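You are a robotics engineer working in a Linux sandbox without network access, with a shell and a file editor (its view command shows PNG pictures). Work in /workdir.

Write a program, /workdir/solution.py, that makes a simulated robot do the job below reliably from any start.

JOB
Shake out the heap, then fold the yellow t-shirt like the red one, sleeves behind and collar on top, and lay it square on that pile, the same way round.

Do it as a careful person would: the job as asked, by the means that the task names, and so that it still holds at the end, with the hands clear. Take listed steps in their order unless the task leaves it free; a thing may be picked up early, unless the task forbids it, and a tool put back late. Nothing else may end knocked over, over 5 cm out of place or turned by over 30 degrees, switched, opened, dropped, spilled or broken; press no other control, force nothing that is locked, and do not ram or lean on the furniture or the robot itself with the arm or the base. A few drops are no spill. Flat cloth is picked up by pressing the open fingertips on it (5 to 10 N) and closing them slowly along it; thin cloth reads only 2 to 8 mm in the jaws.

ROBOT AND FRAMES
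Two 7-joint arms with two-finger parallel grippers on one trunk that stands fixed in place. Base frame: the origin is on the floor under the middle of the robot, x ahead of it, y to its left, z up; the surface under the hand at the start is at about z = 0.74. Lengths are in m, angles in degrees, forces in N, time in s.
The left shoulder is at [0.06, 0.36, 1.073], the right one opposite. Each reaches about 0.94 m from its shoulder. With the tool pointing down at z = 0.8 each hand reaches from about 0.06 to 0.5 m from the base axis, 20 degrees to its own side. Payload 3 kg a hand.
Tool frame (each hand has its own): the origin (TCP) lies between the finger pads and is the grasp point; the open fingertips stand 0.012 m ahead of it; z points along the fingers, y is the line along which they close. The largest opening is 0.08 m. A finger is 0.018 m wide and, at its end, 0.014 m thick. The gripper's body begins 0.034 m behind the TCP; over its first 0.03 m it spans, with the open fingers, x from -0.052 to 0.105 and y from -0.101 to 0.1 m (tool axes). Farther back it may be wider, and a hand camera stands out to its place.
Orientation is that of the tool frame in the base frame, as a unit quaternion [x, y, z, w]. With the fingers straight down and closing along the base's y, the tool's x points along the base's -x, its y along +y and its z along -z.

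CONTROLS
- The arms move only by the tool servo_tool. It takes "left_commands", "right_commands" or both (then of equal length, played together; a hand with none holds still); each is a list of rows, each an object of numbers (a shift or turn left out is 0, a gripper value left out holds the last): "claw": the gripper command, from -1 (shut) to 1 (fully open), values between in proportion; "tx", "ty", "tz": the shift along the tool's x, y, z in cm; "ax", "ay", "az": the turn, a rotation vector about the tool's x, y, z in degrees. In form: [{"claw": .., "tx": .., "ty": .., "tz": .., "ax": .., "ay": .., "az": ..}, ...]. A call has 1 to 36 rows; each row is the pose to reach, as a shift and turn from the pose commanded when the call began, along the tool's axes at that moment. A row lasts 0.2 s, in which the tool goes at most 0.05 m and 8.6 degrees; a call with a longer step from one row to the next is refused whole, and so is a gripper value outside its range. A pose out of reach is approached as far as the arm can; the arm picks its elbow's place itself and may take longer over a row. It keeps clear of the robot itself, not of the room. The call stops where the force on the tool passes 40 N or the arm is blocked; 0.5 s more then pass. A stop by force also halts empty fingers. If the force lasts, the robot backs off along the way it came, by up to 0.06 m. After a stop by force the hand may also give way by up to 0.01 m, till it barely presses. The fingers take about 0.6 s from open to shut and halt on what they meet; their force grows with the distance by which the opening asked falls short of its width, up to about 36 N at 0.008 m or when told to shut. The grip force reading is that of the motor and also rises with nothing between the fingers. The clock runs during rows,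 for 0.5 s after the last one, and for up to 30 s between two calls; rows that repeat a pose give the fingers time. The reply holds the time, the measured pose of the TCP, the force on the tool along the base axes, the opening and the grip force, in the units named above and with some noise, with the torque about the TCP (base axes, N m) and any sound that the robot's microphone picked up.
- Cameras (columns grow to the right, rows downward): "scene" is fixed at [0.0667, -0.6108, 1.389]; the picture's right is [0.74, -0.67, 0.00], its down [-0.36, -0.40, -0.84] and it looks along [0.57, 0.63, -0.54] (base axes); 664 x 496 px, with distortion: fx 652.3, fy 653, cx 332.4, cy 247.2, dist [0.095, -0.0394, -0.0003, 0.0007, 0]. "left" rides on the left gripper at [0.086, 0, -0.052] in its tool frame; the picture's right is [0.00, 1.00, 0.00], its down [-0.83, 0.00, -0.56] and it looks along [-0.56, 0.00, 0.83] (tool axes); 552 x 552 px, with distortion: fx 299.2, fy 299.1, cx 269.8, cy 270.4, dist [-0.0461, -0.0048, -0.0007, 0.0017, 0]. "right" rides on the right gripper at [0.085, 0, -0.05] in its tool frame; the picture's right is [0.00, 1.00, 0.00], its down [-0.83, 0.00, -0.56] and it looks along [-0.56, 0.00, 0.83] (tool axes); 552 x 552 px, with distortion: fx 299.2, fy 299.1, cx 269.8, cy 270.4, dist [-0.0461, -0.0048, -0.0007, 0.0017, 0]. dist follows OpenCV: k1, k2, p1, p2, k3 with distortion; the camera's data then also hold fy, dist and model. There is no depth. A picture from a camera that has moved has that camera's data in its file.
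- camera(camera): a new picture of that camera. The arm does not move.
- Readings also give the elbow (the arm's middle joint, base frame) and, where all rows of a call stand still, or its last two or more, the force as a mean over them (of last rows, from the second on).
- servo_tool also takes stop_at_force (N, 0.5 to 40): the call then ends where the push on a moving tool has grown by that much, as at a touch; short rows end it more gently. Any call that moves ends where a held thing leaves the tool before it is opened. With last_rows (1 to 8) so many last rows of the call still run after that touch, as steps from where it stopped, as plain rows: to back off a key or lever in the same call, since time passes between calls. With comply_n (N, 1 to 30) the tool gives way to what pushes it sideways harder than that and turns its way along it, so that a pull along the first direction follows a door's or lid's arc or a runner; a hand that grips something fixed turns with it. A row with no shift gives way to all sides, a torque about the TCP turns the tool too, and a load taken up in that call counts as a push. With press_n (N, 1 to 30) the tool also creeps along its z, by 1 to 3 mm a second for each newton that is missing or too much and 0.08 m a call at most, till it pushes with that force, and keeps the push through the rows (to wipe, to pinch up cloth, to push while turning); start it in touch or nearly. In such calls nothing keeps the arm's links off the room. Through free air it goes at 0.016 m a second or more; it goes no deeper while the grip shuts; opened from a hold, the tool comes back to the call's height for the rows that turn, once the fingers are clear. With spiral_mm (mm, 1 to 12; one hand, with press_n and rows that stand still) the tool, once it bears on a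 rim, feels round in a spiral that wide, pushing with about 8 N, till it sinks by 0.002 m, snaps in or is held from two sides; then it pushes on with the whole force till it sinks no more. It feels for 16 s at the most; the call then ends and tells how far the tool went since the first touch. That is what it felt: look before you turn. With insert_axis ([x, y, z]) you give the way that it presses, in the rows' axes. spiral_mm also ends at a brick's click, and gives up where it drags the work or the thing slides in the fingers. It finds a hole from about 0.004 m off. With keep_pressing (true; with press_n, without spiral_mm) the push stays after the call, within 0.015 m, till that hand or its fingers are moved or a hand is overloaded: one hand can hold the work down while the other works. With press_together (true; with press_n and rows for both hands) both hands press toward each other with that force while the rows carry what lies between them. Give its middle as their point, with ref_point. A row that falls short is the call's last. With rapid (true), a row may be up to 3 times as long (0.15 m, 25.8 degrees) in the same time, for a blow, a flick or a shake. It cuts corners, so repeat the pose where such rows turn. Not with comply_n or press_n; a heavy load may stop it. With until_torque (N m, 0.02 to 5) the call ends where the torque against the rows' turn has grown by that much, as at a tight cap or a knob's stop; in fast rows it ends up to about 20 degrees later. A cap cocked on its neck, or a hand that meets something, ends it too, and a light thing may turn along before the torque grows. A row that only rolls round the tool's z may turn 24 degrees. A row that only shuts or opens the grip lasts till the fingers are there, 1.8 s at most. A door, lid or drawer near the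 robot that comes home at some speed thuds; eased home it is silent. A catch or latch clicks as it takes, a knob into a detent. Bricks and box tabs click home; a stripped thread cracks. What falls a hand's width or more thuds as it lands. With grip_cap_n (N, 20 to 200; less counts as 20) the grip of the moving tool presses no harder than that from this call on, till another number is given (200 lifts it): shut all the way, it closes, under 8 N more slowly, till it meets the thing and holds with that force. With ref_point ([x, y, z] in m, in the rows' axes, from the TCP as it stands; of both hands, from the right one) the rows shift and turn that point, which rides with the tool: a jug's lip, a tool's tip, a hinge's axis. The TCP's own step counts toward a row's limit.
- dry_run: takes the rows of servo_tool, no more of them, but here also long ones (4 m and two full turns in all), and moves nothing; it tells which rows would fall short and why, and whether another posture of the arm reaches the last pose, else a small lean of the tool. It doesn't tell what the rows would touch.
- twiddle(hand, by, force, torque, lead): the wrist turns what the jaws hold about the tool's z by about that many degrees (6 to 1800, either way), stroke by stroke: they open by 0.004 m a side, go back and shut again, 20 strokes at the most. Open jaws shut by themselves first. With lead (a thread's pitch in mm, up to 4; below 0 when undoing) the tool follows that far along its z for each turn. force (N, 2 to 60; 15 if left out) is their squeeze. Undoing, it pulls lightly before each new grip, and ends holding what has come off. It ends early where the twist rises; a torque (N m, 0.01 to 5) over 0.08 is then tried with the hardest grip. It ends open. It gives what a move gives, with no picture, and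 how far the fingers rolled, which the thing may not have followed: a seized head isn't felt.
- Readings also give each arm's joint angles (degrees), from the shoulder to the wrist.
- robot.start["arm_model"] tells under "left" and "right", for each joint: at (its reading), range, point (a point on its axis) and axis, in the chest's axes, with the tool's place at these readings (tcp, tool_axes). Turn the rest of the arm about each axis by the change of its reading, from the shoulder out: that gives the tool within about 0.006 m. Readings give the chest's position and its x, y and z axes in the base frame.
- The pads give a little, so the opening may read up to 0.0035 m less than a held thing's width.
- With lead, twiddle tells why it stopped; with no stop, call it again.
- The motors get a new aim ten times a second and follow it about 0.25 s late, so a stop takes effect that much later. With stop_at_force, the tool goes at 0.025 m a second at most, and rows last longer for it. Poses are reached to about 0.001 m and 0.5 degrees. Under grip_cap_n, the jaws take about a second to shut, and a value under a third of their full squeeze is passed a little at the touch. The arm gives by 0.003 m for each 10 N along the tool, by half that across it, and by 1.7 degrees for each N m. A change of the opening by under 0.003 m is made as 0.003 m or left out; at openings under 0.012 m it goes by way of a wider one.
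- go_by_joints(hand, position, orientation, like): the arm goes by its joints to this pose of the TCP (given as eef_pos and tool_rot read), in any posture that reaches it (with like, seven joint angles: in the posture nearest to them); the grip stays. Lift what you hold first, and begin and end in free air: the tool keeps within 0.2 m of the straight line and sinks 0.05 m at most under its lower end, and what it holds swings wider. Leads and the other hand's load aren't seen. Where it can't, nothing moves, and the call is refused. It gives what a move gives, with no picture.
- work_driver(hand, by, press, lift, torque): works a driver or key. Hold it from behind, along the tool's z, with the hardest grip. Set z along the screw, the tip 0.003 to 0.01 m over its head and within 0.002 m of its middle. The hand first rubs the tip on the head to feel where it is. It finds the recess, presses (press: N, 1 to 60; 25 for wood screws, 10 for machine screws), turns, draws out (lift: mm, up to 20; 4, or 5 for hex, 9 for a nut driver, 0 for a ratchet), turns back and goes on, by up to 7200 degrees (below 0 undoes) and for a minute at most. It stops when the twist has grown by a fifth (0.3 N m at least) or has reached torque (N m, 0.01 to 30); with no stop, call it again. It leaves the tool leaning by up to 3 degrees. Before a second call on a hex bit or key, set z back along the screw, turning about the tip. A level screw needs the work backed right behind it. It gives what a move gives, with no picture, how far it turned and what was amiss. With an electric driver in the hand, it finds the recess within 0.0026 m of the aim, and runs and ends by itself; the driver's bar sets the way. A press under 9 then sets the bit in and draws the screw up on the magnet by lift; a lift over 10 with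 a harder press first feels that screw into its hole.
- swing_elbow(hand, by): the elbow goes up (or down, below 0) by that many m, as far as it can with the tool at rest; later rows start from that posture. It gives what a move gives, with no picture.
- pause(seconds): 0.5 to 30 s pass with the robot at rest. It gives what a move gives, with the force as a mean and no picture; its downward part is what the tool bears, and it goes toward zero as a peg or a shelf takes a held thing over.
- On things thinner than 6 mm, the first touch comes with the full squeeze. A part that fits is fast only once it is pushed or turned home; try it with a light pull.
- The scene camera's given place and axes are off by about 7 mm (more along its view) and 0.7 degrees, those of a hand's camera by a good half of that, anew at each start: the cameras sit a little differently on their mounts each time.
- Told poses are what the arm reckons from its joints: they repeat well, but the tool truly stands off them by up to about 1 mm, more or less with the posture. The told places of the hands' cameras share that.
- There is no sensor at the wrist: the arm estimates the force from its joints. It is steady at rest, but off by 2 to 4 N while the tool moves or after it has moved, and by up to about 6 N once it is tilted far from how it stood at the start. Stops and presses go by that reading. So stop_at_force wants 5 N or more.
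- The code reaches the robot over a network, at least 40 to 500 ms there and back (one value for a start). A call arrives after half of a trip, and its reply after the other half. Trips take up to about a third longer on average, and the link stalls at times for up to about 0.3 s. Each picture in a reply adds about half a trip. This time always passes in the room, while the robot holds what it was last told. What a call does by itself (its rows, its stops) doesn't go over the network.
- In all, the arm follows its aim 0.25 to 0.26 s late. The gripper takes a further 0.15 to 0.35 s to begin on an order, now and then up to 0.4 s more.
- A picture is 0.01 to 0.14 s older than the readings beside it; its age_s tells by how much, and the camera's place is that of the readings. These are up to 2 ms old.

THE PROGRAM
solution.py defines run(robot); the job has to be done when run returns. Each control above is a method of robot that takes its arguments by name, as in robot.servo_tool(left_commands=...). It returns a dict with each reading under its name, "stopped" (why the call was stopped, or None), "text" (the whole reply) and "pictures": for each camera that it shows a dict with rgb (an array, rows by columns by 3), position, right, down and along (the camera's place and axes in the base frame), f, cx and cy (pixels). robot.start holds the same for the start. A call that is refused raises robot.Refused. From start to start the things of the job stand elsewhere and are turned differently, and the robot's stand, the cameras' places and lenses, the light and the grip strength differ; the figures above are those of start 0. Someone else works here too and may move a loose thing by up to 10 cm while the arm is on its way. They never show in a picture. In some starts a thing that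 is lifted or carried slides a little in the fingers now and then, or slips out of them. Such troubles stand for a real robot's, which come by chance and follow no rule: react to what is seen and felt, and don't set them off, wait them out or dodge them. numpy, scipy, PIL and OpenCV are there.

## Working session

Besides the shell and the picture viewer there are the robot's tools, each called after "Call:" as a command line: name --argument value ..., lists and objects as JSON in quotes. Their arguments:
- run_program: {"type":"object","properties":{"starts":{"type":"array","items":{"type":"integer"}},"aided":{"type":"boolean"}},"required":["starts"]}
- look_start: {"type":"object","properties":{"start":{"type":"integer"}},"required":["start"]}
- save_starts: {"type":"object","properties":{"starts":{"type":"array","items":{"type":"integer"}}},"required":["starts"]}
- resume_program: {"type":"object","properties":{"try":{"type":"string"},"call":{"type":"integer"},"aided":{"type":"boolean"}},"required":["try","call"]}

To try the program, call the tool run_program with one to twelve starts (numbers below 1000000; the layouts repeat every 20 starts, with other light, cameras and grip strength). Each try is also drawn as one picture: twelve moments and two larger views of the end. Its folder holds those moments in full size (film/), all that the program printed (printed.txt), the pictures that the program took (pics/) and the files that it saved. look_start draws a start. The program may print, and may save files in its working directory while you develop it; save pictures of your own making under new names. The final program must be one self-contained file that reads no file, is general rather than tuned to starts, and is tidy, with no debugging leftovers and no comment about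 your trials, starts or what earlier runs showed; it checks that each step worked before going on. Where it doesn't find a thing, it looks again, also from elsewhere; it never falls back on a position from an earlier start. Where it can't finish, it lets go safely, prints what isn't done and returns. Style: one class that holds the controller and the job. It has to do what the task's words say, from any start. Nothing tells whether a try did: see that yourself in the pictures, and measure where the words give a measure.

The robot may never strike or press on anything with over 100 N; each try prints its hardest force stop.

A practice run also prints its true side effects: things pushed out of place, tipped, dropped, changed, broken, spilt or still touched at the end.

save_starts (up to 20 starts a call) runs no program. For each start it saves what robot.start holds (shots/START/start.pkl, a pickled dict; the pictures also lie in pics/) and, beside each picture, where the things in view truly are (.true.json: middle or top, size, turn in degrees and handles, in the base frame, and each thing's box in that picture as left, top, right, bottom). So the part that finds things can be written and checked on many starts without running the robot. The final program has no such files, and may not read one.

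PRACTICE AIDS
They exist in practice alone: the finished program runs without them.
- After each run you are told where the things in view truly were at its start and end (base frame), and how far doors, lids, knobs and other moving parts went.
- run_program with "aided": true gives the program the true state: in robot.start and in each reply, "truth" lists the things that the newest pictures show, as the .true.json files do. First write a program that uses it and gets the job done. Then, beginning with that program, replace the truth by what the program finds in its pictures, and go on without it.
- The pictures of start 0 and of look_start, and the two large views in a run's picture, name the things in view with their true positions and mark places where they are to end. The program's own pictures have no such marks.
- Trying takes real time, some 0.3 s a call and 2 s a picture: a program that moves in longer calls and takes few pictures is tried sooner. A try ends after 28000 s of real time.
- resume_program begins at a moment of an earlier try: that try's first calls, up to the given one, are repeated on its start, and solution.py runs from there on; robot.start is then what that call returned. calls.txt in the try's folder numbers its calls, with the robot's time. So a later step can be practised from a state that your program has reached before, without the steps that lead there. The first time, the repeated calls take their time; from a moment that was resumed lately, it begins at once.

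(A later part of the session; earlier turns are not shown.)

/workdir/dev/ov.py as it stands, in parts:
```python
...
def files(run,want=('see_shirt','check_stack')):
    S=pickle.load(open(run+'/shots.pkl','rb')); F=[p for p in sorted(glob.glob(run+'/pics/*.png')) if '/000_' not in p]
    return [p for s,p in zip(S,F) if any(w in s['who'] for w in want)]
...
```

```bash
cd /workdir; sed -n 1,520p dev/core.py
```

```text
"""Shake out a heaped yellow t-shirt, fold it and lay it square on the pile of folded ones."""
import cv2
import numpy as np
from scipy.interpolate import CubicHermiteSpline
from scipy.ndimage import gaussian_filter1d
from scipy.spatial.transform import Rotation

HANDS = ("left", "right")
SIDE = {"left": 1.0, "right": -1.0}
OPEN, SHUT = 1.0, -1.0
TABLE_Z = 0.74
PILE_HEIGHT = 0.042
PACKET_HEIGHT = 0.022
CELL = 0.002                    # m per cell of the top-down map
MAP_X, MAP_Y = (0.12, 1.04), (-0.90, 0.50)


def norm(v):
    return float(np.linalg.norm(v))


def unit(v):
    return np.asarray(v, float) / max(norm(v), 1e-9)


def across(v):
    """The plane vector v turned a quarter turn to the left."""
    return np.array([-v[1], v[0]])


def heading(v):
    return float(np.degrees(np.arctan2(v[1], v[0])))


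def direction(degrees):
    return np.array([np.cos(np.radians(degrees)), np.sin(np.radians(degrees))])


def wrap(degrees, about=0.0, period=360.0):
    return (degrees - about + period / 2) % period - period / 2 + about


class ShirtFolder:
    """Controller and job. A step that fails raises RuntimeError; heights count from the table."""

    def __init__(self, robot):
        self.robot = robot
        self.state = dict(robot.start)
        chest = np.array(robot.start["chest position"])
        self.shoulder = {h: chest + robot.start["arm_model"][h]["point"][0] for h in HANDS}
        self.yaw = {h: 0.0 for h in HANDS}
        self.lean = {h: np.zeros(2) for h in HANDS}
        self.grid = np.stack(np.meshgrid(np.arange(*MAP_X, CELL), np.arange(*MAP_Y, CELL), indexing="ij"), -1)
        self.near = self.far = self.middle = self.on_table = None
        self.pile = self.home = self.pile_size = None       # the pile's and its home's (centre, heading)
        self.stacked = False

    # ------------------------------------------------------------------ motion

    @staticmethod
    def attitude(yaw, lean):
        """Fingers down, turned by yaw about the vertical, their tips then leant along a plane vector (degrees)."""
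        return (Rotation.from_rotvec([lean[1], -lean[0], 0.0], degrees=True)
                * Rotation.from_euler("z", yaw, degrees=True) * Rotation.from_quat([0, 1, 0, 0]))

    @staticmethod
    def claw(opening):
        return opening / 0.04 - 1.0

    @staticmethod
    def over(point, height):
        return np.array([point[0], point[1], TABLE_Z + height])

    def place(self, hand):
        return np.array(self.state[hand + "_eef_pos"])

    def holds(self, hand):
        return 0.0012 < self.state[hand + "_finger_gap"] < 0.02

    def lean_to_reach(self, hand, point, lean=(0.0, 0.0), most=40):
        """The lean nearest to the wished one that keeps the wrist within the arm's range, or None."""
        out = unit(point[:2] - self.shoulder[hand][:2])
        for extra in sorted(range(-most, most + 1), key=abs):
            trial = np.asarray(lean) + extra * out
            cos, sin = direction(norm(trial))
            axis = np.r_[unit(trial) * sin, -cos]
            arm = point - 0.207 * axis - self.shoulder[hand]
            if 0.235 < np.hypot(arm @ axis, norm(arm - (arm @ axis) * axis) - 0.088) < 0.705:
                return trial
        return None

    @staticmethod
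    def between(start, goal, step):
        """Evenly spaced poses after start up to goal; both hold x, y, z, yaw and lean for each hand."""
        turn = 160.0 * step if step < 0.05 else 22.0
        rows = max(max(norm(change[:3]) / step, norm(change[3:]) / turn) for change in goal - start)
        count = max(1, int(np.ceil(rows - 1e-6)))
        return [start + (goal - start) * i / count for i in range(1, count + 1)]

    def move(self, ways, step=0.11, settle=1, **options):
        """Lead the hands together through waypoints (dicts with any of at, yaw, lean and claw)."""
        hands = list(ways)
        wish = last = np.array([np.r_[self.place(h), self.yaw[h], self.lean[h]] for h in hands])
        rows = []
        for k in range(max(map(len, ways.values()))):
            points = [way[min(k, len(way) - 1)] for way in ways.values()]
            goal = np.array([np.r_[point.get("at", old[:3]), point.get("yaw", old[3]), point.get("lean", old[4:])]
                             for point, old in zip(points, wish)])
            for poses in self.between(wish, goal, step):
                for hand, pose in zip(hands, poses):
                    lean = self.lean_to_reach(hand, pose[:3], pose[4:])
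                    if lean is not None:
                        pose[4:] = lean
                rows += [(part, [point.get("claw") for point in points]) for part in self.between(last, poses, step)]
                last = poses
            wish = goal
        rows += rows[-1:] * settle
        if step >= 0.05:
            options["rapid"] = True
        return all(self.play(hands, rows[first:first + 36], options) for first in range(0, len(rows), 36))

    def go(self, ways, **options):
        if not self.move(ways, **options):
            raise RuntimeError("a move was cut short")

    def play(self, hands, rows, options):
        """One servo call through poses given in the base frame; tells whether it ran to its end."""
        commands = {}
        for i, hand in enumerate(hands):
            back = Rotation.from_quat(self.state[hand + "_tool_rot"]).inv()
            commands[hand + "_commands"] = []
            for poses, claws in rows:
                shift = back.apply(poses[i, :3] - self.place(hand)) * 100.0
                turn = (back * self.attitude(poses[i, 3], poses[i, 4:])).as_rotvec(degrees=True)
                row = dict(zip(("tx", "ty", "tz", "ax", "ay", "az"), map(float, [*shift, *turn])))
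                if claws[i] is not None:
                    row["claw"] = float(claws[i])
                commands[hand + "_commands"].append(row)
        reply = self.robot.servo_tool(**commands, **options)
        self.state.update(reply)
        for i, hand in enumerate(hands):
            self.read_attitude(hand, [poses[i] for poses, _ in rows])
        return not reply["stopped"] and "out of reach" not in reply["text"]

    def read_attitude(self, hand, path):
        """Yaw and lean from the measured orientation, the yaw counted on from the nearest pose of the path."""
        measured = Rotation.from_quat(self.state[hand + "_tool_rot"])
        axis = measured.apply([0, 0, 1])
        self.lean[hand] = unit(axis[:2]) * np.degrees(np.arccos(np.clip(-axis[2], -1, 1)))
        yaw = heading((measured.inv() * self.attitude(0.0, self.lean[hand])).apply([1, 0, 0]))
        nearest = min(path[::-1], key=lambda pose: norm(pose[:3] - self.place(hand)) + abs(wrap(pose[3] - yaw)) / 500)
        self.yaw[hand] = wrap(yaw, nearest[3])

    @staticmethod
    def rest(hand):
        return dict(at=[0.40, SIDE[hand] * 0.44, 1.10], yaw=-SIDE[hand] * 45.0, lean=(0, 0), claw=OPEN)

    # -------------------------------------------------------------- perception

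    def picture(self, camera):
        return self.robot.camera(camera=camera)["pictures"][camera]

    def look(self, point, height):
        """A picture of the right hand's camera from over a point, with the left hand out of the way."""
        rise = self.place("right")
        rise[2] = max(rise[2], TABLE_Z + 0.2)
        self.go({"left": [self.rest("left")],
                 "right": [dict(at=rise), dict(at=self.over(point, height), yaw=0.0, lean=(-15, 0), claw=OPEN)]})
        return self.picture("right")

    def overview(self, shift=(0.0, 0.0)):
        return self.look(np.array([min(self.near + 0.24, 0.57), self.middle - 0.04]) + shift, 0.49)

    def top_view(self, picture, height, grid=None):
        """The picture laid onto a level plane; black where it shows nothing."""
        grid = self.grid if grid is None else grid
        offset = np.concatenate([grid, np.full(grid.shape[:2] + (1,), TABLE_Z + height)], -1) - picture["position"]
        depth = np.maximum(offset @ picture["along"], 1e-3)
        x, y = offset @ picture["right"] / depth, offset @ picture["down"] / depth
        k1, k2, p1, p2, k3 = picture.get("dist", np.zeros(5))
        r2 = np.minimum(x * x + y * y, 3.0)
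        radial = 1 + r2 * (k1 + r2 * (k2 + r2 * k3))
        column = picture["f"] * (x * radial + 2 * p1 * x * y + p2 * (r2 + 2 * x * x)) + picture["cx"]
        row = picture.get("fy", picture["f"]) * (y * radial + p1 * (r2 + 2 * y * y) + 2 * p2 * x * y) + picture["cy"]
        view = cv2.remap(picture["rgb"], column.astype(np.float32), row.astype(np.float32), cv2.INTER_LINEAR)
        return view.astype(np.float32)

    def colours(self, picture, height):
        """Top-down masks of the green mat and of yellow and red cloth."""
        r, g, b = np.moveaxis(cv2.GaussianBlur(self.top_view(picture, height), (0, 0), 0.6) + 1.0, -1, 0)
        lit = r + g + b > 60
        return dict(green=lit & (g > 1.1 * r) & (g > 0.9 * b),
                    yellow=lit & (r > 0.97 * g) & (g > 0.58 * r) & (b < 0.62 * g),
                    red=lit & (g < 0.55 * r) & (b > 0.6 * g) & (b < 0.7 * r))

    @staticmethod
    def largest(mask, opening=3):
        """The largest connected piece of a mask, without holes."""
        mask = cv2.morphologyEx(mask.astype(np.uint8), cv2.MORPH_OPEN, np.ones((opening, opening), np.uint8))
        outlines, _ = cv2.findContours(mask, cv2.RETR_EXTERNAL, cv2.CHAIN_APPROX_NONE)
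        piece = np.zeros_like(mask)
        if outlines:
            cv2.drawContours(piece, [max(outlines, key=cv2.contourArea)], -1, 1, -1)
        return piece.astype(bool)

    def outline(self, mask):
        """Points along the rim of a mask, running with the mask on their left."""
        outlines, _ = cv2.findContours(mask.astype(np.uint8), cv2.RETR_EXTERNAL, cv2.CHAIN_APPROX_NONE)
        cells = max(outlines, key=len)[:, 0]
        rim = self.grid[cells[:, 1], cells[:, 0]]
        return rim if cv2.contourArea(rim.astype(np.float32), True) > 0 else rim[::-1]

    def sides(self, mask, origin, axis, stations):
        """The right and left limits of a mask at these distances along an axis."""
        offset = self.grid[mask] - origin
        slices = [(offset @ across(axis))[np.abs(offset @ axis - station) < 0.003] for station in stations]
        return np.array([(part.min(), part.max()) if len(part) else (0.0, 0.0) for part in slices])

    def oblong(self, mask):
        """Centre, heading, length and the widths along it of a roughly rectangular mask that lies along x."""
        points = self.grid[mask]
        centre, _, angle = cv2.minAreaRect(points.astype(np.float32))
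        centre, angle = np.array(centre), wrap(angle, 0.0, 90.0)
        for _ in range(2):
            axis = direction(angle)
            along = (points - centre) @ axis
            stations = np.linspace(along.min() + 0.04, along.max() - 0.04, 15)
            limits = self.sides(mask, centre, axis, stations)
            slope, offset = np.polyfit(stations, limits.mean(1), 1)
            centre = centre + offset * across(axis) + (along.min() + along.max()) / 2 * axis
            angle += np.degrees(np.arctan(slope))
        return dict(centre=centre, heading=angle, length=float(np.ptp(along)), widths=limits[:, 1] - limits[:, 0])

    def seam(self, picture, line, depths, height):
        """The contrast of a dark seam that runs beside a line, between two distances to its left."""
        along = np.gradient(line, axis=0)
        normal = across(along.T).T / (np.linalg.norm(along, axis=1, keepdims=True) + 1e-9)
        depth = np.arange(depths[0] - 0.004, depths[1] + 0.0045, 0.001)
        shade = np.log(self.top_view(picture, height, line[:, None] + normal[:, None] * depth[:, None])[..., 1] + 5)
        parts = np.array([part.mean(0) for part in np.array_split(shade, 7)])
        return float(np.median((np.minimum(parts[:, :-8], parts[:, 8:]) - parts[:, 4:-4]).max(1)))

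    def survey(self):
        """Find the table's edges and the place to work at."""
        x, y = self.grid[..., 0], self.grid[..., 1]
        for point in ((0.52, -0.10), (0.46, -0.05), (0.56, -0.25)):
            mat = self.largest(self.colours(self.look(point, 0.49), 0.0)["green"], 5)
            if mat.sum() * CELL ** 2 > 0.15:
                break
        else:
            raise RuntimeError("the table is not in sight")
        centre = np.median(self.grid[mat], axis=0)
        columns = np.abs(y[0] - centre[1] - 0.05) < 0.12
        rows = np.abs(x[:, 0] - centre[0] + 0.05) < 0.12
        self.near = float(np.median(np.where(mat, x, np.inf).min(0)[columns]))
        self.far = float(np.median(np.where(mat, x, -np.inf).max(0)[columns]))
        left = float(np.median(np.where(mat, y, -np.inf).max(1)[rows]))
        self.middle = min(left - 0.235, 0.0)
        self.on_table = (x > self.near - 0.07) & (x < self.far - 0.01) & (y < left + 0.03)
        return self.near, self.far, left

    def shirt_mask(self, picture, height):
        return self.largest(self.colours(picture, height)["yellow"] & self.on_table, 4)

    def see_shirt(self, height=0.005):
        """A picture of the work place and the shirt's mask in it."""
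        for shift in ((0.0, 0.0), (-0.05, 0.08), (0.0, -0.3)):
            picture = self.overview(shift)
            mask = self.shirt_mask(picture, height)
            if mask.sum() * CELL ** 2 > 0.012:
                return picture, mask
        raise RuntimeError("the yellow shirt is not in sight")

    def pile_top(self):
        """The colour and the height of what lies uppermost on the pile."""
        return ("yellow", PILE_HEIGHT + PACKET_HEIGHT) if self.stacked else ("red", PILE_HEIGHT)

    def see_pile(self):
        """Measure the pile from straight above; gives the picture and the mask of its top."""
        colour, height = self.pile_top()
        elsewhere = [(self.near + 0.17, self.middle - y) for y in (0.45, 0.1, 0.65)]
        point = self.pile[0] if self.pile else elsewhere.pop(0)
        for _ in range(6):
            picture = self.look(point, 0.36)
            mask = self.largest(self.colours(picture, height)[colour] & self.on_table, 5)
            if mask.sum() * CELL ** 2 > 0.005:
                top = self.oblong(mask)
                if norm(top["centre"] - point) < 0.09 and top["length"] > 0.17:
                    self.pile = (top["centre"], top["heading"])
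                    self.pile_size = self.pile_size or (top["length"], float(np.median(top["widths"])))
                    return picture, mask
                point = top["centre"]
            elif elsewhere:
                point = elsewhere.pop(0)
        raise RuntimeError("the pile is not in sight")

    def agreement(self, hand, mask, colour, height, point, radius):
        """How much of what the hand's camera now shows round a point is as the mask has it."""
        masks = self.colours(self.picture(hand), height)
        seen = (np.linalg.norm(self.grid - point, axis=-1) < radius) & (masks[colour] | masks["green"])
        return float((masks[colour] == mask)[seen].mean()) if seen.sum() > 100 else 1.0

    def corners(self, mask):
        """Convex corners of the outline, each with its place, its way inward and its sharpness from 0 to 1."""
        rim = self.outline(mask)
        arms = [np.roll(rim, shift, 0) - rim for shift in (12, -12)]
        inward = sum(arm / (np.linalg.norm(arm, axis=1, keepdims=True) + 1e-9) for arm in arms) / 2
        convex = (across(arms[1].T).T * arms[0]).sum(1) > 0
        sharp = np.linalg.norm(inward, axis=1) * convex
        found = []
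        for i in np.argsort(-sharp):
            if sharp[i] > 0.25 and all(norm(rim[i] - other["at"]) > 0.03 for other in found):
                found.append(dict(at=rim[i], inward=unit(inward[i]), sharp=float(sharp[i]), index=i))
        return found or [dict(at=rim[0], inward=unit(rim.mean(0) - rim[0]), sharp=0.0, index=0)]

    def find_hem(self, picture, mask, corners):
        """The two corners between which a straight edge with the hem's stitching runs, or None."""
        rim = self.outline(mask)
        best, hem = 0.05, None
        for a in corners:
            for b in corners:
                edge = np.roll(rim, -a["index"], 0)[:(b["index"] - a["index"]) % len(rim) + 1]
                chord = b["at"] - a["at"]
                if 0.25 < norm(chord) < 0.36 and np.abs((edge - a["at"]) @ across(unit(chord))).max() < 0.03:
                    line = gaussian_filter1d(edge, 4, axis=0, mode="nearest")[10:-10]
                    score = self.seam(picture, line, (0.008, 0.023), 0.005) * min(a["sharp"], b["sharp"], 0.6) / 0.6
                    if score > best:
                        best, hem = score, [a, b]
        return hem

    def neck_points(self, mask, origin, axis):
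        """The two ends of the collar, which stand out at the end of the mask that the axis points away from."""
        rim = self.outline(mask)
        along, aside = (rim - origin) @ axis, (rim - origin) @ across(axis)
        return [rim[np.argmin(np.where(np.abs(aside - 0.05 * side) < 0.035, along, np.inf))] for side in (1, -1)]

    def flat_shirt(self, mask):
        """Neck, axis and length of a shirt that lies flat in the work place with its collar near, or None."""
        points = self.grid[mask]
        body = points[np.abs(points[:, 0] - points[:, 0].max() + 0.07) < 0.03].mean(0)
        neck = np.array([points[:, 0].min(), points[points[:, 0] < points[:, 0].min() + 0.06, 1].mean()])
        neck = np.mean(self.neck_points(mask, neck, unit(body - neck)), axis=0)
        axis = unit(body - neck)
        length = float(np.percentile((points - neck) @ axis, 99.5))
        body = self.sides(mask, neck, axis, np.linspace(0.22, length - 0.03, 6)) * [-1, 1]
        sleeves = self.sides(mask, neck, axis, np.linspace(0.09, 0.16, 4)) * [-1, 1]
        collar = self.sides(mask, neck, axis, [0.012]) * [-1, 1]
        flat = (0.405 < length < 0.46 and np.abs(body - 0.158).max() < 0.017 and collar.max() < 0.11
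                and sleeves.min() > 0.145 and sleeves.max() < 0.27)
        placed = abs(heading(axis)) < 8 and abs(neck[1] - self.middle) < 0.05 and -0.012 < neck[0] - self.near < 0.045
        return dict(neck=neck, axis=axis, length=length) if flat and placed else None

    def neckline(self, picture, neck, axis, height):
        """The contrast of the deep front neckline below a collar; the axis points down the shirt."""
        cos, sin = direction(np.linspace(-55, 55, 70))
        arc = neck + np.outer(0.06 * sin, across(axis)) - np.outer(0.065 * (1 - cos), axis)
        return max(self.seam(picture, arc + depth * axis + aside * across(axis), (-0.004, 0.004), height)
                   for depth in np.arange(0.056, 0.081, 0.004) for aside in (-0.005, 0.0, 0.005))

    # ---------------------------------------------------------------- gripping

    def pinch(self, grips, mask, opening, thickness=0.005):
        """Press the open fingertips on the cloth and shut them; tells whether all hands hold it.

        A grip has at, yaw, lean and draw, the way that the jaws' middle goes while they shut.
        """
        claw = self.claw(opening)
        centre = np.mean([grip["at"] for grip in grips.values()], axis=0)
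        ways = {h: [self.rest(h)] for h in HANDS}
        for hand, grip in grips.items():
            apart = 0.05 * unit(grip["at"] - centre)
            ways[hand] = [dict(at=self.over(grip["at"] + apart, 0.18), yaw=grip["yaw"], lean=grip["lean"], claw=claw),
                          dict(at=self.over(grip["at"], thickness + 0.07)),
                          dict(at=self.over(grip["at"], thickness + 0.025))]
        self.go(ways)
        hand = next(iter(grips))
        if self.agreement(hand, mask, "yellow", thickness, grips[hand]["at"], 0.045) < 0.7:
            self.go({h: [dict(at=self.place(h) + [0, 0, 0.1])] for h in grips})
            return False
        commands = {}
        for hand, grip in grips.items():
            draw = Rotation.from_quat(self.state[hand + "_tool_rot"]).inv().apply([*grip["draw"], 0.0]) * 100.0
            commands[hand + "_commands"] = [dict(claw=claw)] * 7 + [
                dict(claw=claw + (SHUT - claw) * min(1.0, (i + 1) / 5), az=0.3 * (-1) ** i,
                     tx=draw[0] * min(1.0, i / 5) + 0.03 * (-1) ** i, ty=draw[1] * min(1.0, i / 5)) for i in range(8)]
        self.state.update(self.robot.servo_tool(**commands, press_n=8))
        if all(self.holds(h) for h in grips):
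            return True
        self.let_go(grips)
        return False

    @staticmethod
    def edge_grip(edge, inward, inset, opening, yaw, lean=(0.0, 0.0)):
        """A grip whose inner finger stays put while the outer one sweeps the cloth's edge up to it."""
        return dict(at=edge + inward * (inset - opening / 2), yaw=yaw, lean=lean, draw=inward * (opening / 2 - 0.002))

    def let_go(self, hands, wipe=(0.0, 0.0), opening=0.034):
        """Open the fingers, stroke the cloth's edge down along the plane vector wipe, and rise."""
        ways = {}
        for hand in hands:
            start = self.place(hand)
            ways[hand] = []
            for share, rise in ((0, 0.001), (0, 0.002), (0, 0.003), (0.5, 0.003), (1, 0.008), (1, 0.05), (1, 0.12)):
                at = start + np.r_[share * np.asarray(wipe), rise]
                at[0] = min(at[0], max(start[0], self.far - 0.105))
                ways[hand].append(dict(at=at, claw=self.claw(opening)))
        self.move(ways, step=0.048, settle=0)

    def put_down(self):
        """Lower whatever the fingers are shut on to the table, clear of its edges, and let it go."""
        hands = [h for h in HANDS if self.state[h + "_finger_gap"] < 0.02]
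        if hands:
            ways = {}
            for hand in hands:
                x, y, z = self.place(hand)
                spot = (np.clip(x, self.near + 0.2, self.near + 0.4), np.clip(y, self.middle - 0.2, self.middle + 0.17))
                ways[hand] = [dict(at=[*spot, max(z, TABLE_Z + 0.15)]), dict(at=self.over(spot, 0.08), lean=(0, 0))]
            self.move(ways, step=0.048)
            self.let_go(hands)

    # --------------------------------------------------------------- spreading

    def carry(self, hands, stations, span, **options):
        """Move the hands as the ends of a level line through stations: its middle, height and heading."""
        return self.move({h: [dict(at=self.over((x, y) + SIDE[h] * span / 2 * direction(line), height),
                                   yaw=line - 90.0 - SIDE[h] * 90.0, lean=(0, 0))
                              for x, y, height, line in stations] for h in hands}, **options)

    def pull_taut(self, station):
        """Part the hands till the cloth between them pulls; gives the span at which it just hangs straight."""
        for _ in range(4):
            at_limit = self.carry(HANDS, [station], 0.54, step=0.01, settle=0, stop_at_force=6)
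            tension = (self.state["right_contact_force"][1] - self.state["left_contact_force"][1]) / 2
            if at_limit or tension > 2.0:
                break
        return norm(self.place("left") - self.place("right")) - 0.012

    def spread(self, points, mask, lay):
        """Take the cloth at a point for each hand, pull it taut, shake it and lay it down dragging.

        It is laid "inward", "outward" or, after a quarter turn, "sideways". Gives where the hands let go, or None.
        """
        hands = list(points)
        chord = points["left"] - points["right"] if len(hands) == 2 else np.array([0.0, 0.3])
        line, span = wrap(heading(chord), 90.0), norm(chord)
        grips = {h: dict(at=points[h], yaw=line - 90.0 - SIDE[h] * 90.0, lean=(0, 0), draw=(0, 0)) for h in hands}
        if not self.pinch(grips, mask, 0.04):
            return None
        x, y = self.near + 0.2, self.middle
        start = np.mean([points[h] - SIDE[h] * chord / 2 for h in hands], axis=0)
        ok = self.carry(hands, np.linspace([*start, 0.12, line], [x, y, 0.43, 90.0], 4), span - 0.005, step=0.08, settle=0)
        if ok and len(hands) == 2:
            span = self.pull_taut((x, y, 0.43, 90.0))
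        ok = ok and self.carry(hands, [(x, y, z, 90.0) for z in (0.51, 0.40, 0.51, 0.40, 0.45)], span, step=0.14, settle=0)
        if lay == "inward":
            wipe = (0.0, 0.0)
            stations = [(self.near + ahead, y, z, 90.0) for ahead, z in ((0.43, 0.43), (0.42, 0.37), (0.13, 0.07), (0.06, 0.03))]
        elif lay == "outward":
            wipe, first = (0.03, 0.0), max(self.near - 0.06, 0.23)
            stations = [(first, y, 0.41, 90.0), (first, y, 0.33, 90.0),
                        (self.near + 0.315, y, 0.07, 90.0), (self.near + 0.415, y, 0.024, 90.0)]
        else:
            wipe, x = (0.0, 0.03), min(self.near + 0.24, 0.56)
            stations = [*np.linspace([x, y, 0.45, 90.0], [x, -0.24, 0.42, 180.0], 4),
                        (x, -0.09, 0.08, 180.0), (x, 0.0, 0.024, 180.0)]
        if not (ok and self.carry(hands, stations, span, step=0.07)):
            self.put_down()
            return None
        released = [self.place(h)[:2] for h in hands]
        self.let_go(hands, wipe, 0.04)
        return released

    def can_take(self, hand, point):
        inside = self.near + 0.012 < point[0] < self.far - 0.1
        clear = point[1] > self.middle - (0.24 if point[0] > self.near + 0.25 else 0.36)
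        return inside and clear and self.lean_to_reach(hand, self.over(point, 0.014), most=18) is not None

    def share_out(self, pair, line=90.0):
        """Give each hand one of two corners, so that from right to left they lie about along line; None if out of reach."""
        points = sorted((corner["at"] + 0.021 * corner["inward"] for corner in pair), key=lambda at: -at @ direction(line))
        for left, right in (points, points[::-1]):
            if (norm(left - right) > 0.16 and abs(wrap(heading(left - right) - 90.0)) < 120.0
                    and self.can_take("left", left) and self.can_take("right", right)):
                return {"left": left, "right": right}
        return None

    def guess_grips(self, corners, released):
        """Corners that are likely to open the cloth: far apart, and one of them far from where it was held last."""
        def promise(pair):
            hung = max(abs(corner["at"][0] - released[0][0]) for corner in pair) if released else 0.0
            return norm(pair[0]["at"] - pair[1]["at"]) + 0.05 * sum(corner["sharp"] for corner in pair) + 2.0 * hung

        pairs = sorted(((a, b) for i, a in enumerate(corners) for b in corners[:i]), key=promise, reverse=True)
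        return next(filter(None, map(self.share_out, pairs[:4])), None)

    def single_grip(self, mask, corners):
        """The most outlying corner that a hand can take, or else the cloth's nearest part."""
        points = self.grid[mask]
        centre = points.mean(0)
        spots = [corner["at"] + 0.021 * corner["inward"] for corner in corners]
        spots.sort(key=lambda at: -norm(at - centre))
        spots.append(points[np.argmin(np.linalg.norm(points - (self.near + 0.2, self.middle), axis=1))])
        for at in spots:
            hand = "left" if at[1] > self.middle else "right"
            if self.can_take(hand, at):
                return {hand: at}
        raise RuntimeError("the yellow shirt is out of reach")

    def lay_flat(self):
        """Spread the shirt till it lies flat on its front, the collar toward the robot."""
        released, last, misses = None, "inward", 0
        for _ in range(16):
            picture, mask = self.see_shirt()
            shirt = self.flat_shirt(mask)
            if shirt:
                neck = shirt["neck"] + 0.05 * shirt["axis"]
                if self.neckline(self.look(neck, 0.26), shirt["neck"], shirt["axis"], 0.005) < 0.04:
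                    return shirt
                released = [shirt["neck"] + shirt["length"] * shirt["axis"] + side * across(shirt["axis"])
                            for side in (0.16, -0.16)]
```

```bash
cd /workdir; sed -n 520,1200p dev/core.py
```

```text
                            for side in (0.16, -0.16)]
            corners = self.corners(mask)
            hem = self.find_hem(picture, mask, corners)
            if not hem and (shirt or last != "inward"):
                hem = [max(corners, key=lambda corner: 0.03 * corner["sharp"] - norm(corner["at"] - at)) for at in released]
                if max(norm(corner["at"] - at) for corner, at in zip(hem, released)) > 0.06:
                    hem = None
            points = hem and self.share_out(hem, 0.0 if last == "sideways" else 90.0)
            lay = "inward" if not points else "sideways" if shirt else "outward"
            points = points or self.guess_grips(corners, released)
            if not points or misses > 2:
                points, lay = self.single_grip(mask, corners), "inward"
            try:
                result = self.spread(points, mask, lay)
            except RuntimeError:
                result = None
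            if result:
                released, last, misses = result, lay, 0
            else:
                misses += 1
        raise RuntimeError("the shirt does not come to lie flat")

    # ----------------------------------------------------------------- folding

    def flap(self, folds, mask, inset, rise, end, lean=0.0, thickness=0.005):
        """Carry edges of the cloth in an arc to their targets. folds: hand -> (edge, target, yaw)."""
        opening = inset + 0.005
        ways, grips = {}, {}
        for hand, (edge, target, yaw) in folds.items():
            way, radius = unit(target - edge), norm(target - edge) / 2 - inset
            grips[hand] = self.edge_grip(edge, way, inset, opening, yaw, (0.0, -SIDE[hand] * lean))
            ways[hand] = [dict(at=self.over((edge + target) / 2 - way * radius * direction(angle)[0],
                                            0.016 + end * angle / 180 + rise * radius * direction(angle)[1]),
                               lean=grips[hand]["lean"]) for angle in range(30, 181, 30)]
        if self.pinch(grips, mask, opening, thickness):
            self.go(ways, step=0.045 if len(folds) == 2 else 0.03)
            if not all(self.holds(h) for h in folds):
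                raise RuntimeError("the cloth slipped out of the fingers")
            self.let_go(folds, 0.04 * way, 0.03)

    def fold_sides(self, shirt):
        """Fold both sides in over the back, first at the hem and then at the sleeves."""
        neck, axis = shirt["neck"], shirt["axis"]
        half = self.pile_size[1] / 2 + 0.008
        for stations, aim in (([shirt["length"] - 0.032], shirt["length"] - 0.032), (np.linspace(0.10, 0.13, 4), 0.105)):
            for _ in range(4):
                _, mask = self.see_shirt()
                if norm(np.mean(self.neck_points(mask, neck, axis), axis=0) - neck) > 0.025:
                    raise RuntimeError("the shirt has shifted")
                limits = self.sides(mask, neck, axis, stations)
                reach = {"left": limits[:, 1], "right": -limits[:, 0]}
                hands = [h for h in HANDS if reach[h].max() > half + 0.045]
                if not hands:
                    break
                for hand in hands:
                    out, width = SIDE[hand] * across(axis), reach[hand].max() - 0.003
                    edge = neck + stations[reach[hand].argmax()] * axis + width * out
                    target = neck + aim * axis + (2 * half + 0.013 - width) * out
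                    self.flap({hand: (edge, target, heading(axis))}, mask, 0.03, 0.85, 0.012)
            else:
                raise RuntimeError("the sides do not stay folded")

    def like_pile(self, shape, slack):
        """Whether a folded shape has about the pile's width all along."""
        excess = shape["widths"] - self.pile_size[1]
        return -0.008 - slack < np.median(excess) < 0.03 + slack and np.ptp(excess) < 0.03 + slack

    def fold_across(self, slack):
        """Carry the collar end over the hem, which brings the front up."""
        for _ in range(4):
            picture, mask = self.see_shirt(0.012)
            shape = self.oblong(mask)
            if not self.like_pile(shape, slack):
                raise RuntimeError("the fold is not as wide as the pile")
            if shape["length"] < 0.39:
                return self.check_packet(picture, slack)
            axis = direction(shape["heading"])
            half = shape["length"] / 2 * axis
            folds = {h: (shape["centre"] - half + 0.015 * axis + SIDE[h] * 0.072 * across(axis),
                         shape["centre"] + half + 0.022 * axis + SIDE[h] * 0.074 * across(axis),
                         shape["heading"] - SIDE[h] * 90.0) for h in HANDS}
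            self.flap(folds, mask, 0.036, 0.6, 0.018, lean=11.0, thickness=0.008)
        raise RuntimeError("the collar end cannot be picked up")

    def check_packet(self, picture, slack):
        """Measure the folded shirt, and make sure that it has the pile's size and shows its collar."""
        height = PACKET_HEIGHT + PILE_HEIGHT * self.stacked
        mask = self.shirt_mask(picture, height)
        packet = self.oblong(mask)
        if not (self.like_pile(packet, slack) and -0.01 - slack < packet["length"] - self.pile_size[0] < 0.035 + slack):
            raise RuntimeError("the folded shirt has not the size of the pile")
        down = -direction(packet["heading"])
        neck = np.mean(self.neck_points(mask, packet["centre"], down), axis=0)
        packet["collar"] = self.neckline(picture, neck, down, height)
        return packet

    # ---------------------------------------------------------------- stacking

    def push_pose(self, centre, angle, side, gap, height):
        """The right hand with its open fingertips beside the pile, to push it to the left (1) or the right (-1)."""
        way, lean = side * across(direction(angle)), 12.0 if side > 0 else 27.0
        cos, sin = direction(lean)
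        behind = self.pile_size[1] / 2 + 0.011 + gap + 0.009 * cos + 0.012 * sin
        return dict(at=self.over(centre - behind * way, height + 0.012 * cos + 0.009 * sin),
                    yaw=angle - side * 90.0, lean=lean * way, claw=OPEN)

    def push_pile(self, mask, goal, angle):
        """Steer the pile to a place, always pushing square to its side."""
        (start, turned), side = self.pile, np.sign(goal[1] - self.pile[0][1])
        ends = sorted([(start[1], start[0], turned), (goal[1], goal[0], angle)])
        y, x, angles = np.transpose(ends)
        course = CubicHermiteSpline(y, x, -np.tan(np.radians(angles)))
        poses = [(np.array([course(at), at]), -np.degrees(np.arctan(course(at, 1))))
                 for at in np.linspace(start[1], goal[1], 2 + int(abs(goal[1] - start[1]) / 0.04))]
        self.go({"right": [self.push_pose(*poses[0], side, 0.025, height) for height in (0.18, 0.075)]})
        if self.agreement("right", mask, *self.pile_top(), start, 0.15) < 0.75:
            return
        if self.move({"right": [self.push_pose(*poses[0], side, gap, 0.002) for gap in (0.025, 0.008)]}, step=0.018, settle=0):
            self.move({"right": [self.push_pose(*pose, side, 0.0, 0.002) for pose in poses[1:]]}, step=0.016)
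        back = np.r_[-side * across(direction(self.yaw["right"] + side * 90.0)), 0.0]
        self.pile = (self.place("right")[:2] - 0.11 * back[:2], angle)
        self.go({"right": [dict(at=self.place("right") + 0.02 * back + [0, 0, 0.01]),
                           dict(at=self.place("right") + 0.03 * back + [0, 0, 0.15])]}, step=0.048, settle=0)

    def slide_pile(self, goal, angle, tolerance, run_up):
        """Slide the pile to a place; where it is too near to be steered, it is first backed off by run_up."""
        for _ in range(8):
            picture, mask = self.see_pile()
            miss, turn = np.abs(goal - self.pile[0]), abs(angle - self.pile[1])
            if miss.max() < tolerance and turn < 300.0 * tolerance:
                return picture
            if miss[1] > 3.0 * miss[0] + 0.005 * turn:
                self.push_pile(mask, goal, angle)
            else:
                self.push_pile(mask, goal + (0.0, run_up), angle)
        raise RuntimeError("the pile does not slide to its place")

    def fetch_pile(self, packet):
        """Slide the pile in front of the folded shirt, where both hands reach it."""
        self.see_pile()
        self.home = self.pile
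        axis = direction(packet["heading"])
        self.slide_pile(packet["centre"] - (packet["length"] / 2 + 0.165) * axis, packet["heading"], 0.022, -0.22)

    def return_pile(self):
        if self.home:
            self.slide_pile(*self.home, 0.025, 0.22)
            self.home = None

    def stack(self):
        """Take the folded shirt by the corners of its fold and draw it onto the pile."""
        for _ in range(3):
            picture, mask = self.see_shirt(0.015)
            packet = self.oblong(mask)
            axis = direction(packet["heading"])
            fold = packet["centre"] - packet["length"] / 2 * axis
            grips = {h: self.edge_grip(fold + SIDE[h] * 0.072 * across(axis), axis, 0.028, 0.036,
                                       packet["heading"] - SIDE[h] * 90.0, (0.0, -SIDE[h] * 11.0)) for h in HANDS}
            if self.pinch(grips, mask, 0.036, 0.012):
                break
        else:
            raise RuntimeError("the folded shirt cannot be picked up")
        pile = self.oblong(self.largest(self.colours(picture, PILE_HEIGHT)["red"] & self.on_table, 5))
        way = direction(pile["heading"])
        end = pile["centre"] - (packet["length"] / 2 - 0.014) * way
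        half = norm(self.place("left") - self.place("right")) / 2 + 0.002
        self.go({h: [dict(at=self.place(h) + [0.0, 0.0, 0.05]), dict(at=self.place(h) + [-0.02, 0.0, 0.085])]
                 + [dict(at=self.over(end + ahead * way + SIDE[h] * half * across(way), PILE_HEIGHT + height),
                         yaw=pile["heading"] - SIDE[h] * 90.0, lean=grips[h]["lean"])
                    for ahead, height in ((0.10, 0.065), (0.042, 0.05), (0.0, 0.026))] for h in HANDS}, step=0.03)
        self.let_go(HANDS, opening=0.04)
        self.stacked = True
        return pile

    def check_stack(self, pile, slack):
        packet = self.check_packet(self.look(pile["centre"], 0.36), slack)
        if np.abs(packet["centre"] - pile["centre"]).max() > 0.018 + slack or abs(packet["heading"] - pile["heading"]) > 8:
            raise RuntimeError("the shirt does not lie square on the pile")

    # --------------------------------------------------------------------- job

    def do_job(self):
        try:
            self.survey()
            self.see_pile()
            shirt = self.lay_flat()
            self.fold_sides(shirt)
            packet = self.fold_across(0.02)
            self.fetch_pile(packet)
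            self.check_stack(self.stack(), 0.02)
            self.return_pile()
            print("Done: the yellow t-shirt lies folded on the pile.")
        except (RuntimeError, self.robot.Refused) as trouble:
            self.put_down()
            print("Not done:", trouble)
        self.move({h: [dict(at=self.place(h) + [0, 0, 0.03]), self.rest(h)] for h in HANDS})


def run(robot):
    ShirtFolder(robot).do_job()
```

```bash
cd /workdir; cat dev/ov.py; cat dev/om.py; cat dev/mock2.py; cut -c1-210 runs/020_start22/log.txt | tail -50
```

```text
"""ov.py cols res run:pattern... -> montage of the overview pictures (see_shirt etc.) of runs; run[:a-b] picks by position"""
import sys,glob,pickle; sys.path.insert(0,'/workdir/dev')
from om import om
def files(run,want=('see_shirt','check_stack')):
    S=pickle.load(open(run+'/shots.pkl','rb')); F=[p for p in sorted(glob.glob(run+'/pics/*.png')) if '/000_' not in p]
    return [p for s,p in zip(S,F) if any(w in s['who'] for w in want)]
if __name__=='__main__':
    out=[]
    for a in sys.argv[3:]:
        r,_,sl=a.partition(':'); F=files('/workdir/runs/'+r.replace('_','_start'))
        if sl: lo,hi=sl.split(','); F=F[int(lo) if lo else None:int(hi) if hi else None]
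        out+=F
    import os
    om(out,int(sys.argv[1]),float(sys.argv[2])/1000,(0.22,0.86),eval(os.environ.get('YR','(-0.36,0.28)')))
import sys,glob; sys.path.insert(0,'/workdir/dev')
from geo import *
def om(files,cols=3,res=0.00125,xr=(0.28,0.9),yr=(-0.5,0.32),z=0.745,out='/workdir/pics/m.png'):
    ims=[]
    for f in files:
        im=grid(ortho(load(f),z,xr,yr,res),xr,yr,res)
        cv2.putText(im,'/'.join(f.split('/')[-3:]).replace('/pics/',' ')[:-4],(40,im.shape[0]-6),0,0.45,(255,0,255),1); ims.append(im)
    cols=min(cols,len(ims))
    while len(ims)%cols: ims.append(ims[0]*0)
    Image.fromarray(np.vstack([np.hstack(ims[i:i+cols]) for i in range(0,len(ims),cols)])).save(out)
if __name__=='__main__': om(sys.argv[3:],int(sys.argv[2]),float(sys.argv[1])/1000)
"""Scripted world: polygons change as the program acts; checks for Python errors, row limits and reach."""
import sys,os,numpy as np,cv2
sys.path.insert(0,'/workdir/dev')
from mock import Mock
os.makedirs('/tmp/mock',exist_ok=True); os.chdir('/tmp/mock')
exec(compile(open('/workdir/solution.py').read(),'solution.py','exec'))
near,left=float(sys.argv[1]),float(sys.argv[2]); mid=min(left-.235,0)
m=Mock(0); W=dict(stage=0,pile=np.array([near+.165,float(sys.argv[3])]),h=10.)
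def draw():
    t=np.full((1200,1600,3),120,np.uint8)
    def poly(P,c,th=0):
        P=np.array([[(0.6-y)*1000,(1.2-x)*1000] for x,y in P]).astype('i4')
        cv2.polylines(t,[P],False,c,th) if th else cv2.fillPoly(t,[P],c)
    poly([(near,left),(near+.57,left),(near+.57,-1),(near,-1)],(100,160,120))
    u=direction(W['h']); v=across(u); k=1.1
    poly([W['pile']+a*.103*k*u+b*.083*k*v for a,b in((1,1),(1,-1),(-1,-1),(-1,1))],(200,70,60))
    Y=(230,180,50); D=(150,110,30); N=np.array([near+.01,mid]); s=W['stage']
    def sym(half): poly([N+p for p in half+[(a,-b) for a,b in half[::-1]]],Y)
    if s==0: poly([(.45,-.05),(.62,-.12),(.58,-.24),(.44,-.15)],Y)
    elif s==1: sym([(.03,.22),(.1,.16),(.33,.16)]); poly([N+(.315,.16),N+(.315,-.16)],D,2)
    elif s in(2,4):
        sym([(.012,.03),(0,.053),(.05,.16),(.105,.2),(.175,.16),(.43,.16)])
        if s==2: poly([N+(.07-.065*(1-np.cos(a)),.06*np.sin(a)) for a in np.linspace(-1.2,1.2,20)],D,2)
    elif s==3: x=min(near+.24,.56); poly([(x-.16,.02),(x+.16,.02),(x+.16,-.2),(x-.2,-.25)],Y)
    elif s in(5,6): sym([(.012,.03),(0,.053),(.05,.16),(.105,.2),(.175,.16),(.43,.09)]) if s==6 else sym([(.012,.03),(0,.053),(.05,.16),(.105,.2),(.175,.16),(.43,.16)])
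    elif s in(7,8): sym([(.012,.03),(0,.053),(.02,.09),(.43,.09)])
    elif s==9: sym([(.23,.09),(.43,.09),(.45,.053),(.44,.03)])
    else: poly([W['pile']+a*.108*k*u+b*.09*k*v for a,b in((1,1),(1,-1),(-1,-1),(-1,1))],Y)
    m.tex=t
draw(); px,f=begin(m)
lg=f.let_go
def let_go(*a,**k): lg(*a,**k); W['stage']+=1; draw()
f.let_go=let_go; f.agreement=lambda *a:1.0
pp=f.push_pile
def push(mask,goal,angle): pp(mask,goal,angle); W['pile']=np.array(goal); W['h']=angle; draw()
f.push_pile=push
f.do_job(); print('stage',W['stage'],'time',m.t,'worst',m.worst,'closest',m.close)
22 spread/lay_flat t=46.8 r=499 L[0.457,0.154,1.19] F[2.3,-3.7,-2.1] g3.2 R[0.457,-0.155,1.19] F[0.1,1.0,0.0] g3.2 
23 spread/lay_flat t=50.7 r=541 L[0.672,0.153,0.766] F[1.1,-2.4,-0.5] g3.2 R[0.672,-0.156,0.765] F[-0.7,1.2,-1.6] g3.2 
24 let_go/spread/lay_flat t=53.0 r=559 L[0.702,0.153,0.885] F[0.1,0.3,-1.5] g40.0 R[0.702,-0.156,0.885] F[0.1,1.0,-1.5] g40.4 
  = spread [outward] [[0.672,0.153],[0.672,-0.156]]
25 look/see_shirt/lay_flat t=55.9 r=563 L[0.401,0.441,1.1] F[0.8,0.3,-0.5] g80.0 R[0.496,-0.039,1.23] F[-1.0,0.4,-1.1] g80.0 
26 CAM 7 right look/see_shirt/lay_flat 0.96 top 0.781 [[0.702, 0.168, 0.751], [0.707, -0.142, 0.742], [0.374, -0.208, 0.747], [0.355, 0.227, 0.747]] [0.283, -0.004, 0.742]
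  = flat_shirt  {neck=[0.268,-0.011] axis=[0.999,0.051] length=0.434}
27 look/lay_flat t=58.0 r=567 L[0.4,0.44,1.1] F[1.1,0.8,-1.0] g80.0 R[0.317,-0.01,1.001] F[-0.8,-0.3,0.1] g80.0 
28 CAM 8 right look/lay_flat 0.96 top 0.781 [[0.702, 0.168, 0.751], [0.707, -0.142, 0.742], [0.374, -0.208, 0.747], [0.355, 0.227, 0.747]] [0.283, -0.004, 0.742]
  = neckline  0.018
  = lay_flat  {neck=[0.268,-0.011] axis=[0.999,0.051] length=0.434}
29 look/see_shirt/fold_sides t=60.0 r=570 L[0.399,0.44,1.1] F[0.7,0.5,-0.8] g80.0 R[0.496,-0.04,1.229] F[-0.3,0.2,-0.8] g80.0 
30 CAM 9 right look/see_shirt/fold_sides 0.96 top 0.781 [[0.702, 0.168, 0.751], [0.707, -0.142, 0.742], [0.374, -0.208, 0.747], [0.355, 0.227, 0.747]] [0.283, -0.004, 0.742]
31 pinch/flap/fold_sides t=62.5 r=575 L[0.663,0.156,0.771] F[0.1,-0.2,-0.4] g35.2 R[0.4,-0.44,1.1] F[-1.4,0.6,-1.4] g80.0 
32 CAM 10 left agreement/pinch/flap 0.96 top 0.781 [[0.702, 0.168, 0.751], [0.707, -0.142, 0.742], [0.374, -0.208, 0.747], [0.355, 0.227, 0.747]] [0.283, -0.004, 0.742]
  = agreement [left,yellow] 0.943
33 pinch/flap/fold_sides t=66.5 r=603 L[0.665,0.142,0.754] F[0.4,2.6,7.0] g3.6 
34 flap/fold_sides t=68.6 r=622 L[0.664,0.079,0.764] F[0.7,-0.2,0.8] g3.6 
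35 let_go/flap/fold_sides t=70.9 r=640 L[0.666,0.039,0.883] F[1.1,0.3,-1.1] g29.6 
36 pinch/flap/fold_sides t=73.2 r=642 L[0.399,0.438,1.1] F[0.5,-0.1,-1.7] g80.0 R[0.675,-0.134,0.77] F[0.2,0.3,-0.8] g34.8 
37 CAM 11 right agreement/pinch/flap 0.87 top 0.78 [[0.698, 0.07, 0.766], [0.708, -0.138, 0.742], [0.377, -0.208, 0.747], [0.385, 0.235, 0.747]] [0.286, -0.002, 0.742]
  = agreement [right,yellow] 0.880
38 pinch/flap/fold_sides t=77.2 r=668 R[0.677,-0.12,0.754] F[0.1,-3.8,7.4] g2.0 
39 flap/fold_sides t=79.3 r=686 R[0.67,-0.062,0.763] F[-0.1,-1.2,0.7] g2.0 
40 let_go/flap/fold_sides t=81.6 r=704 R[0.669,-0.023,0.883] F[0.0,-0.3,0.3] g30.0 
41 look/see_shirt/fold_sides t=83.6 r=706 L[0.4,0.441,1.1] F[0.6,-0.6,-1.7] g80.0 R[0.497,-0.04,1.23] F[0.2,0.9,-1.0] g80.0 
42 CAM 12 right look/see_shirt/fold_sides 0.82 top 0.777 [[0.699, 0.071, 0.766], [0.706, -0.063, 0.767], [0.4, -0.208, 0.749], [0.385, 0.235, 0.747]] [0.287, -0.003, 0.742]
43 look/see_shirt/fold_sides t=85.2 r=710 L[0.4,0.44,1.1] F[0.5,-1.0,-1.5] g80.0 R[0.496,-0.04,1.23] F[-0.4,0.3,-1.0] g80.0 
44 CAM 13 right look/see_shirt/fold_sides 0.82 top 0.777 [[0.699, 0.071, 0.766], [0.706, -0.063, 0.767], [0.4, -0.208, 0.749], [0.385, 0.235, 0.747]] [0.287, -0.003, 0.742]
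45 pinch/flap/fold_sides t=87.7 r=717 L[0.386,0.223,0.77] F[-0.2,0.1,-0.8] g34.4 R[0.4,-0.44,1.099] F[-1.6,1.4,-0.7] g80.0 
46 CAM 14 left agreement/pinch/flap 0.82 top 0.777 [[0.699, 0.071, 0.766], [0.706, -0.063, 0.767], [0.4, -0.208, 0.749], [0.385, 0.235, 0.747]] [0.287, -0.003, 0.742]
  = agreement [left,yellow] 0.920
47 pinch/flap/fold_sides t=92.2 r=758 L[0.385,0.208,0.755] F[2.2,0.3,-0.4] g1.6 STOP stopped in row 15 (left hand): the force on the tool passed its limit at 40 N (the readings are from after the stop); the com
48 flap/fold_sides t=95.4 r=788 L[0.376,-0.016,0.766] F[1.7,0.3,-0.5] g1.6 
49 let_go/flap/fold_sides t=97.7 r=806 L[0.375,-0.057,0.886] F[1.1,0.1,-1.4] g29.6 
50 pinch/flap/fold_sides t=100.1 r=814 L[0.401,0.44,1.101] F[0.8,-1.2,-0.8] g80.0 R[0.406,-0.206,0.771] F[0.4,0.8,0.5] g34.8 
51 CAM 15 right agreement/pinch/flap 0.68 top 0.774 [[0.693, 0.04, 0.767], [0.706, -0.063, 0.767], [0.4, -0.207, 0.748], [0.387, -0.033, 0.754]] [0.287, -0.003, 0.742]
  = agreement [right,yellow] 0.922
52 pinch/flap/fold_sides t=104.1 r=851 R[0.405,-0.192,0.754] F[-1.4,-3.1,12.4] g2.4 
53 flap/fold_sides t=107.3 r=889 R[0.376,-0.02,0.766] F[2.1,-1.1,1.1] g2.4 
54 let_go/flap/fold_sides t=109.6 r=911 R[0.37,0.019,0.886] F[0.9,0.0,-0.9] g30.4 
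55 look/see_shirt/fold_sides t=111.4 r=915 L[0.4,0.44,1.1] F[1.2,0.0,-0.9] g80.0 R[0.498,-0.04,1.229] F[-0.8,1.2,-0.5] g80.0 
56 CAM 16 right look/see_shirt/fold_sides 0.55 top 0.776 [[0.693, 0.039, 0.767], [0.696, -0.026, 0.762], [0.374, 0.02, 0.755], [0.387, -0.034, 0.752]] [0.287, -0.002, 0.742]
  = fold_sides  None
57 look/see_shirt/fold_across t=113.0 r=918 L[0.399,0.44,1.099] F[1.4,-0.1,-0.3] g80.0 R[0.496,-0.04,1.23] F[-0.6,0.9,-0.9] g80.0 
58 CAM 17 right look/see_shirt/fold_across 0.55 top 0.776 [[0.693, 0.039, 0.767], [0.696, -0.026, 0.762], [0.374, 0.02, 0.755], [0.387, -0.034, 0.752]] [0.287, -0.002, 0.742]
  = oblong  {centre=[0.493,0.0] heading=3.278 length=0.444 widths=[0.202,0.2,0.202,0.198,0.194,0.194,0.194,0.192,0.194,0.192,0.19,0.192,0.19,0.184,0.179]}
59 pinch/flap/fold_across t=116.5 r=925 L[0.299,0.07,0.828] F[3.4,0.8,-2.6] g40.8 R[0.308,-0.089,0.827] F[0.7,0.1,0.0] g40.8 STOP stopped in row 9 (left hand): the arm was blocked (arm near the other arm); the 
  ! fold_across a move was cut short
60  t=118.6 r=929 L[0.398,0.438,1.101] F[0.5,0.7,-0.4] g80.0 R[0.396,-0.439,1.102] F[0.2,1.0,0.2] g80.0 
```

View /workdir/start0/pics/000_scene.png

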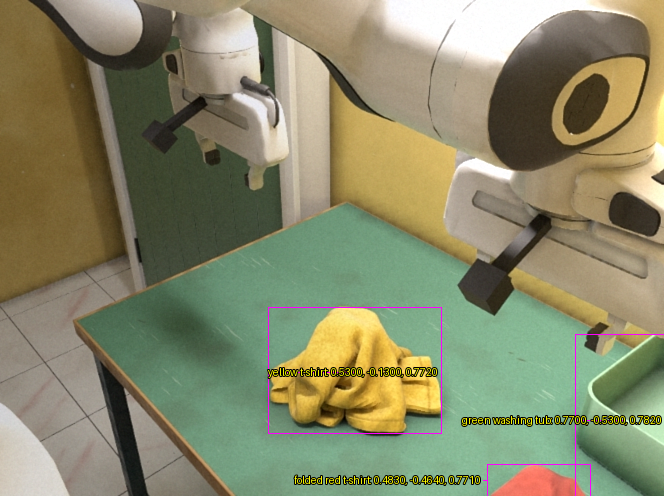

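```bash
cd /workdir; python3 - <<'E'
import sys; sys.path.insert(0,'dev')
from ov import files
for s in (20,21,22,23,27,34,37):
    print(s,len(files(f'/workdir/runs/020_start{s}')))
E
python3 dev/ov.py 4 1.6 020_20:-1, 020_22:-1, 020_23:-1, 020_27:-1, 020_34:-1, 020_37:-2,-1 020_21:-2,
```

```text
20 11
21 10
22 8
23 9
27 12
34 8
37 11
```

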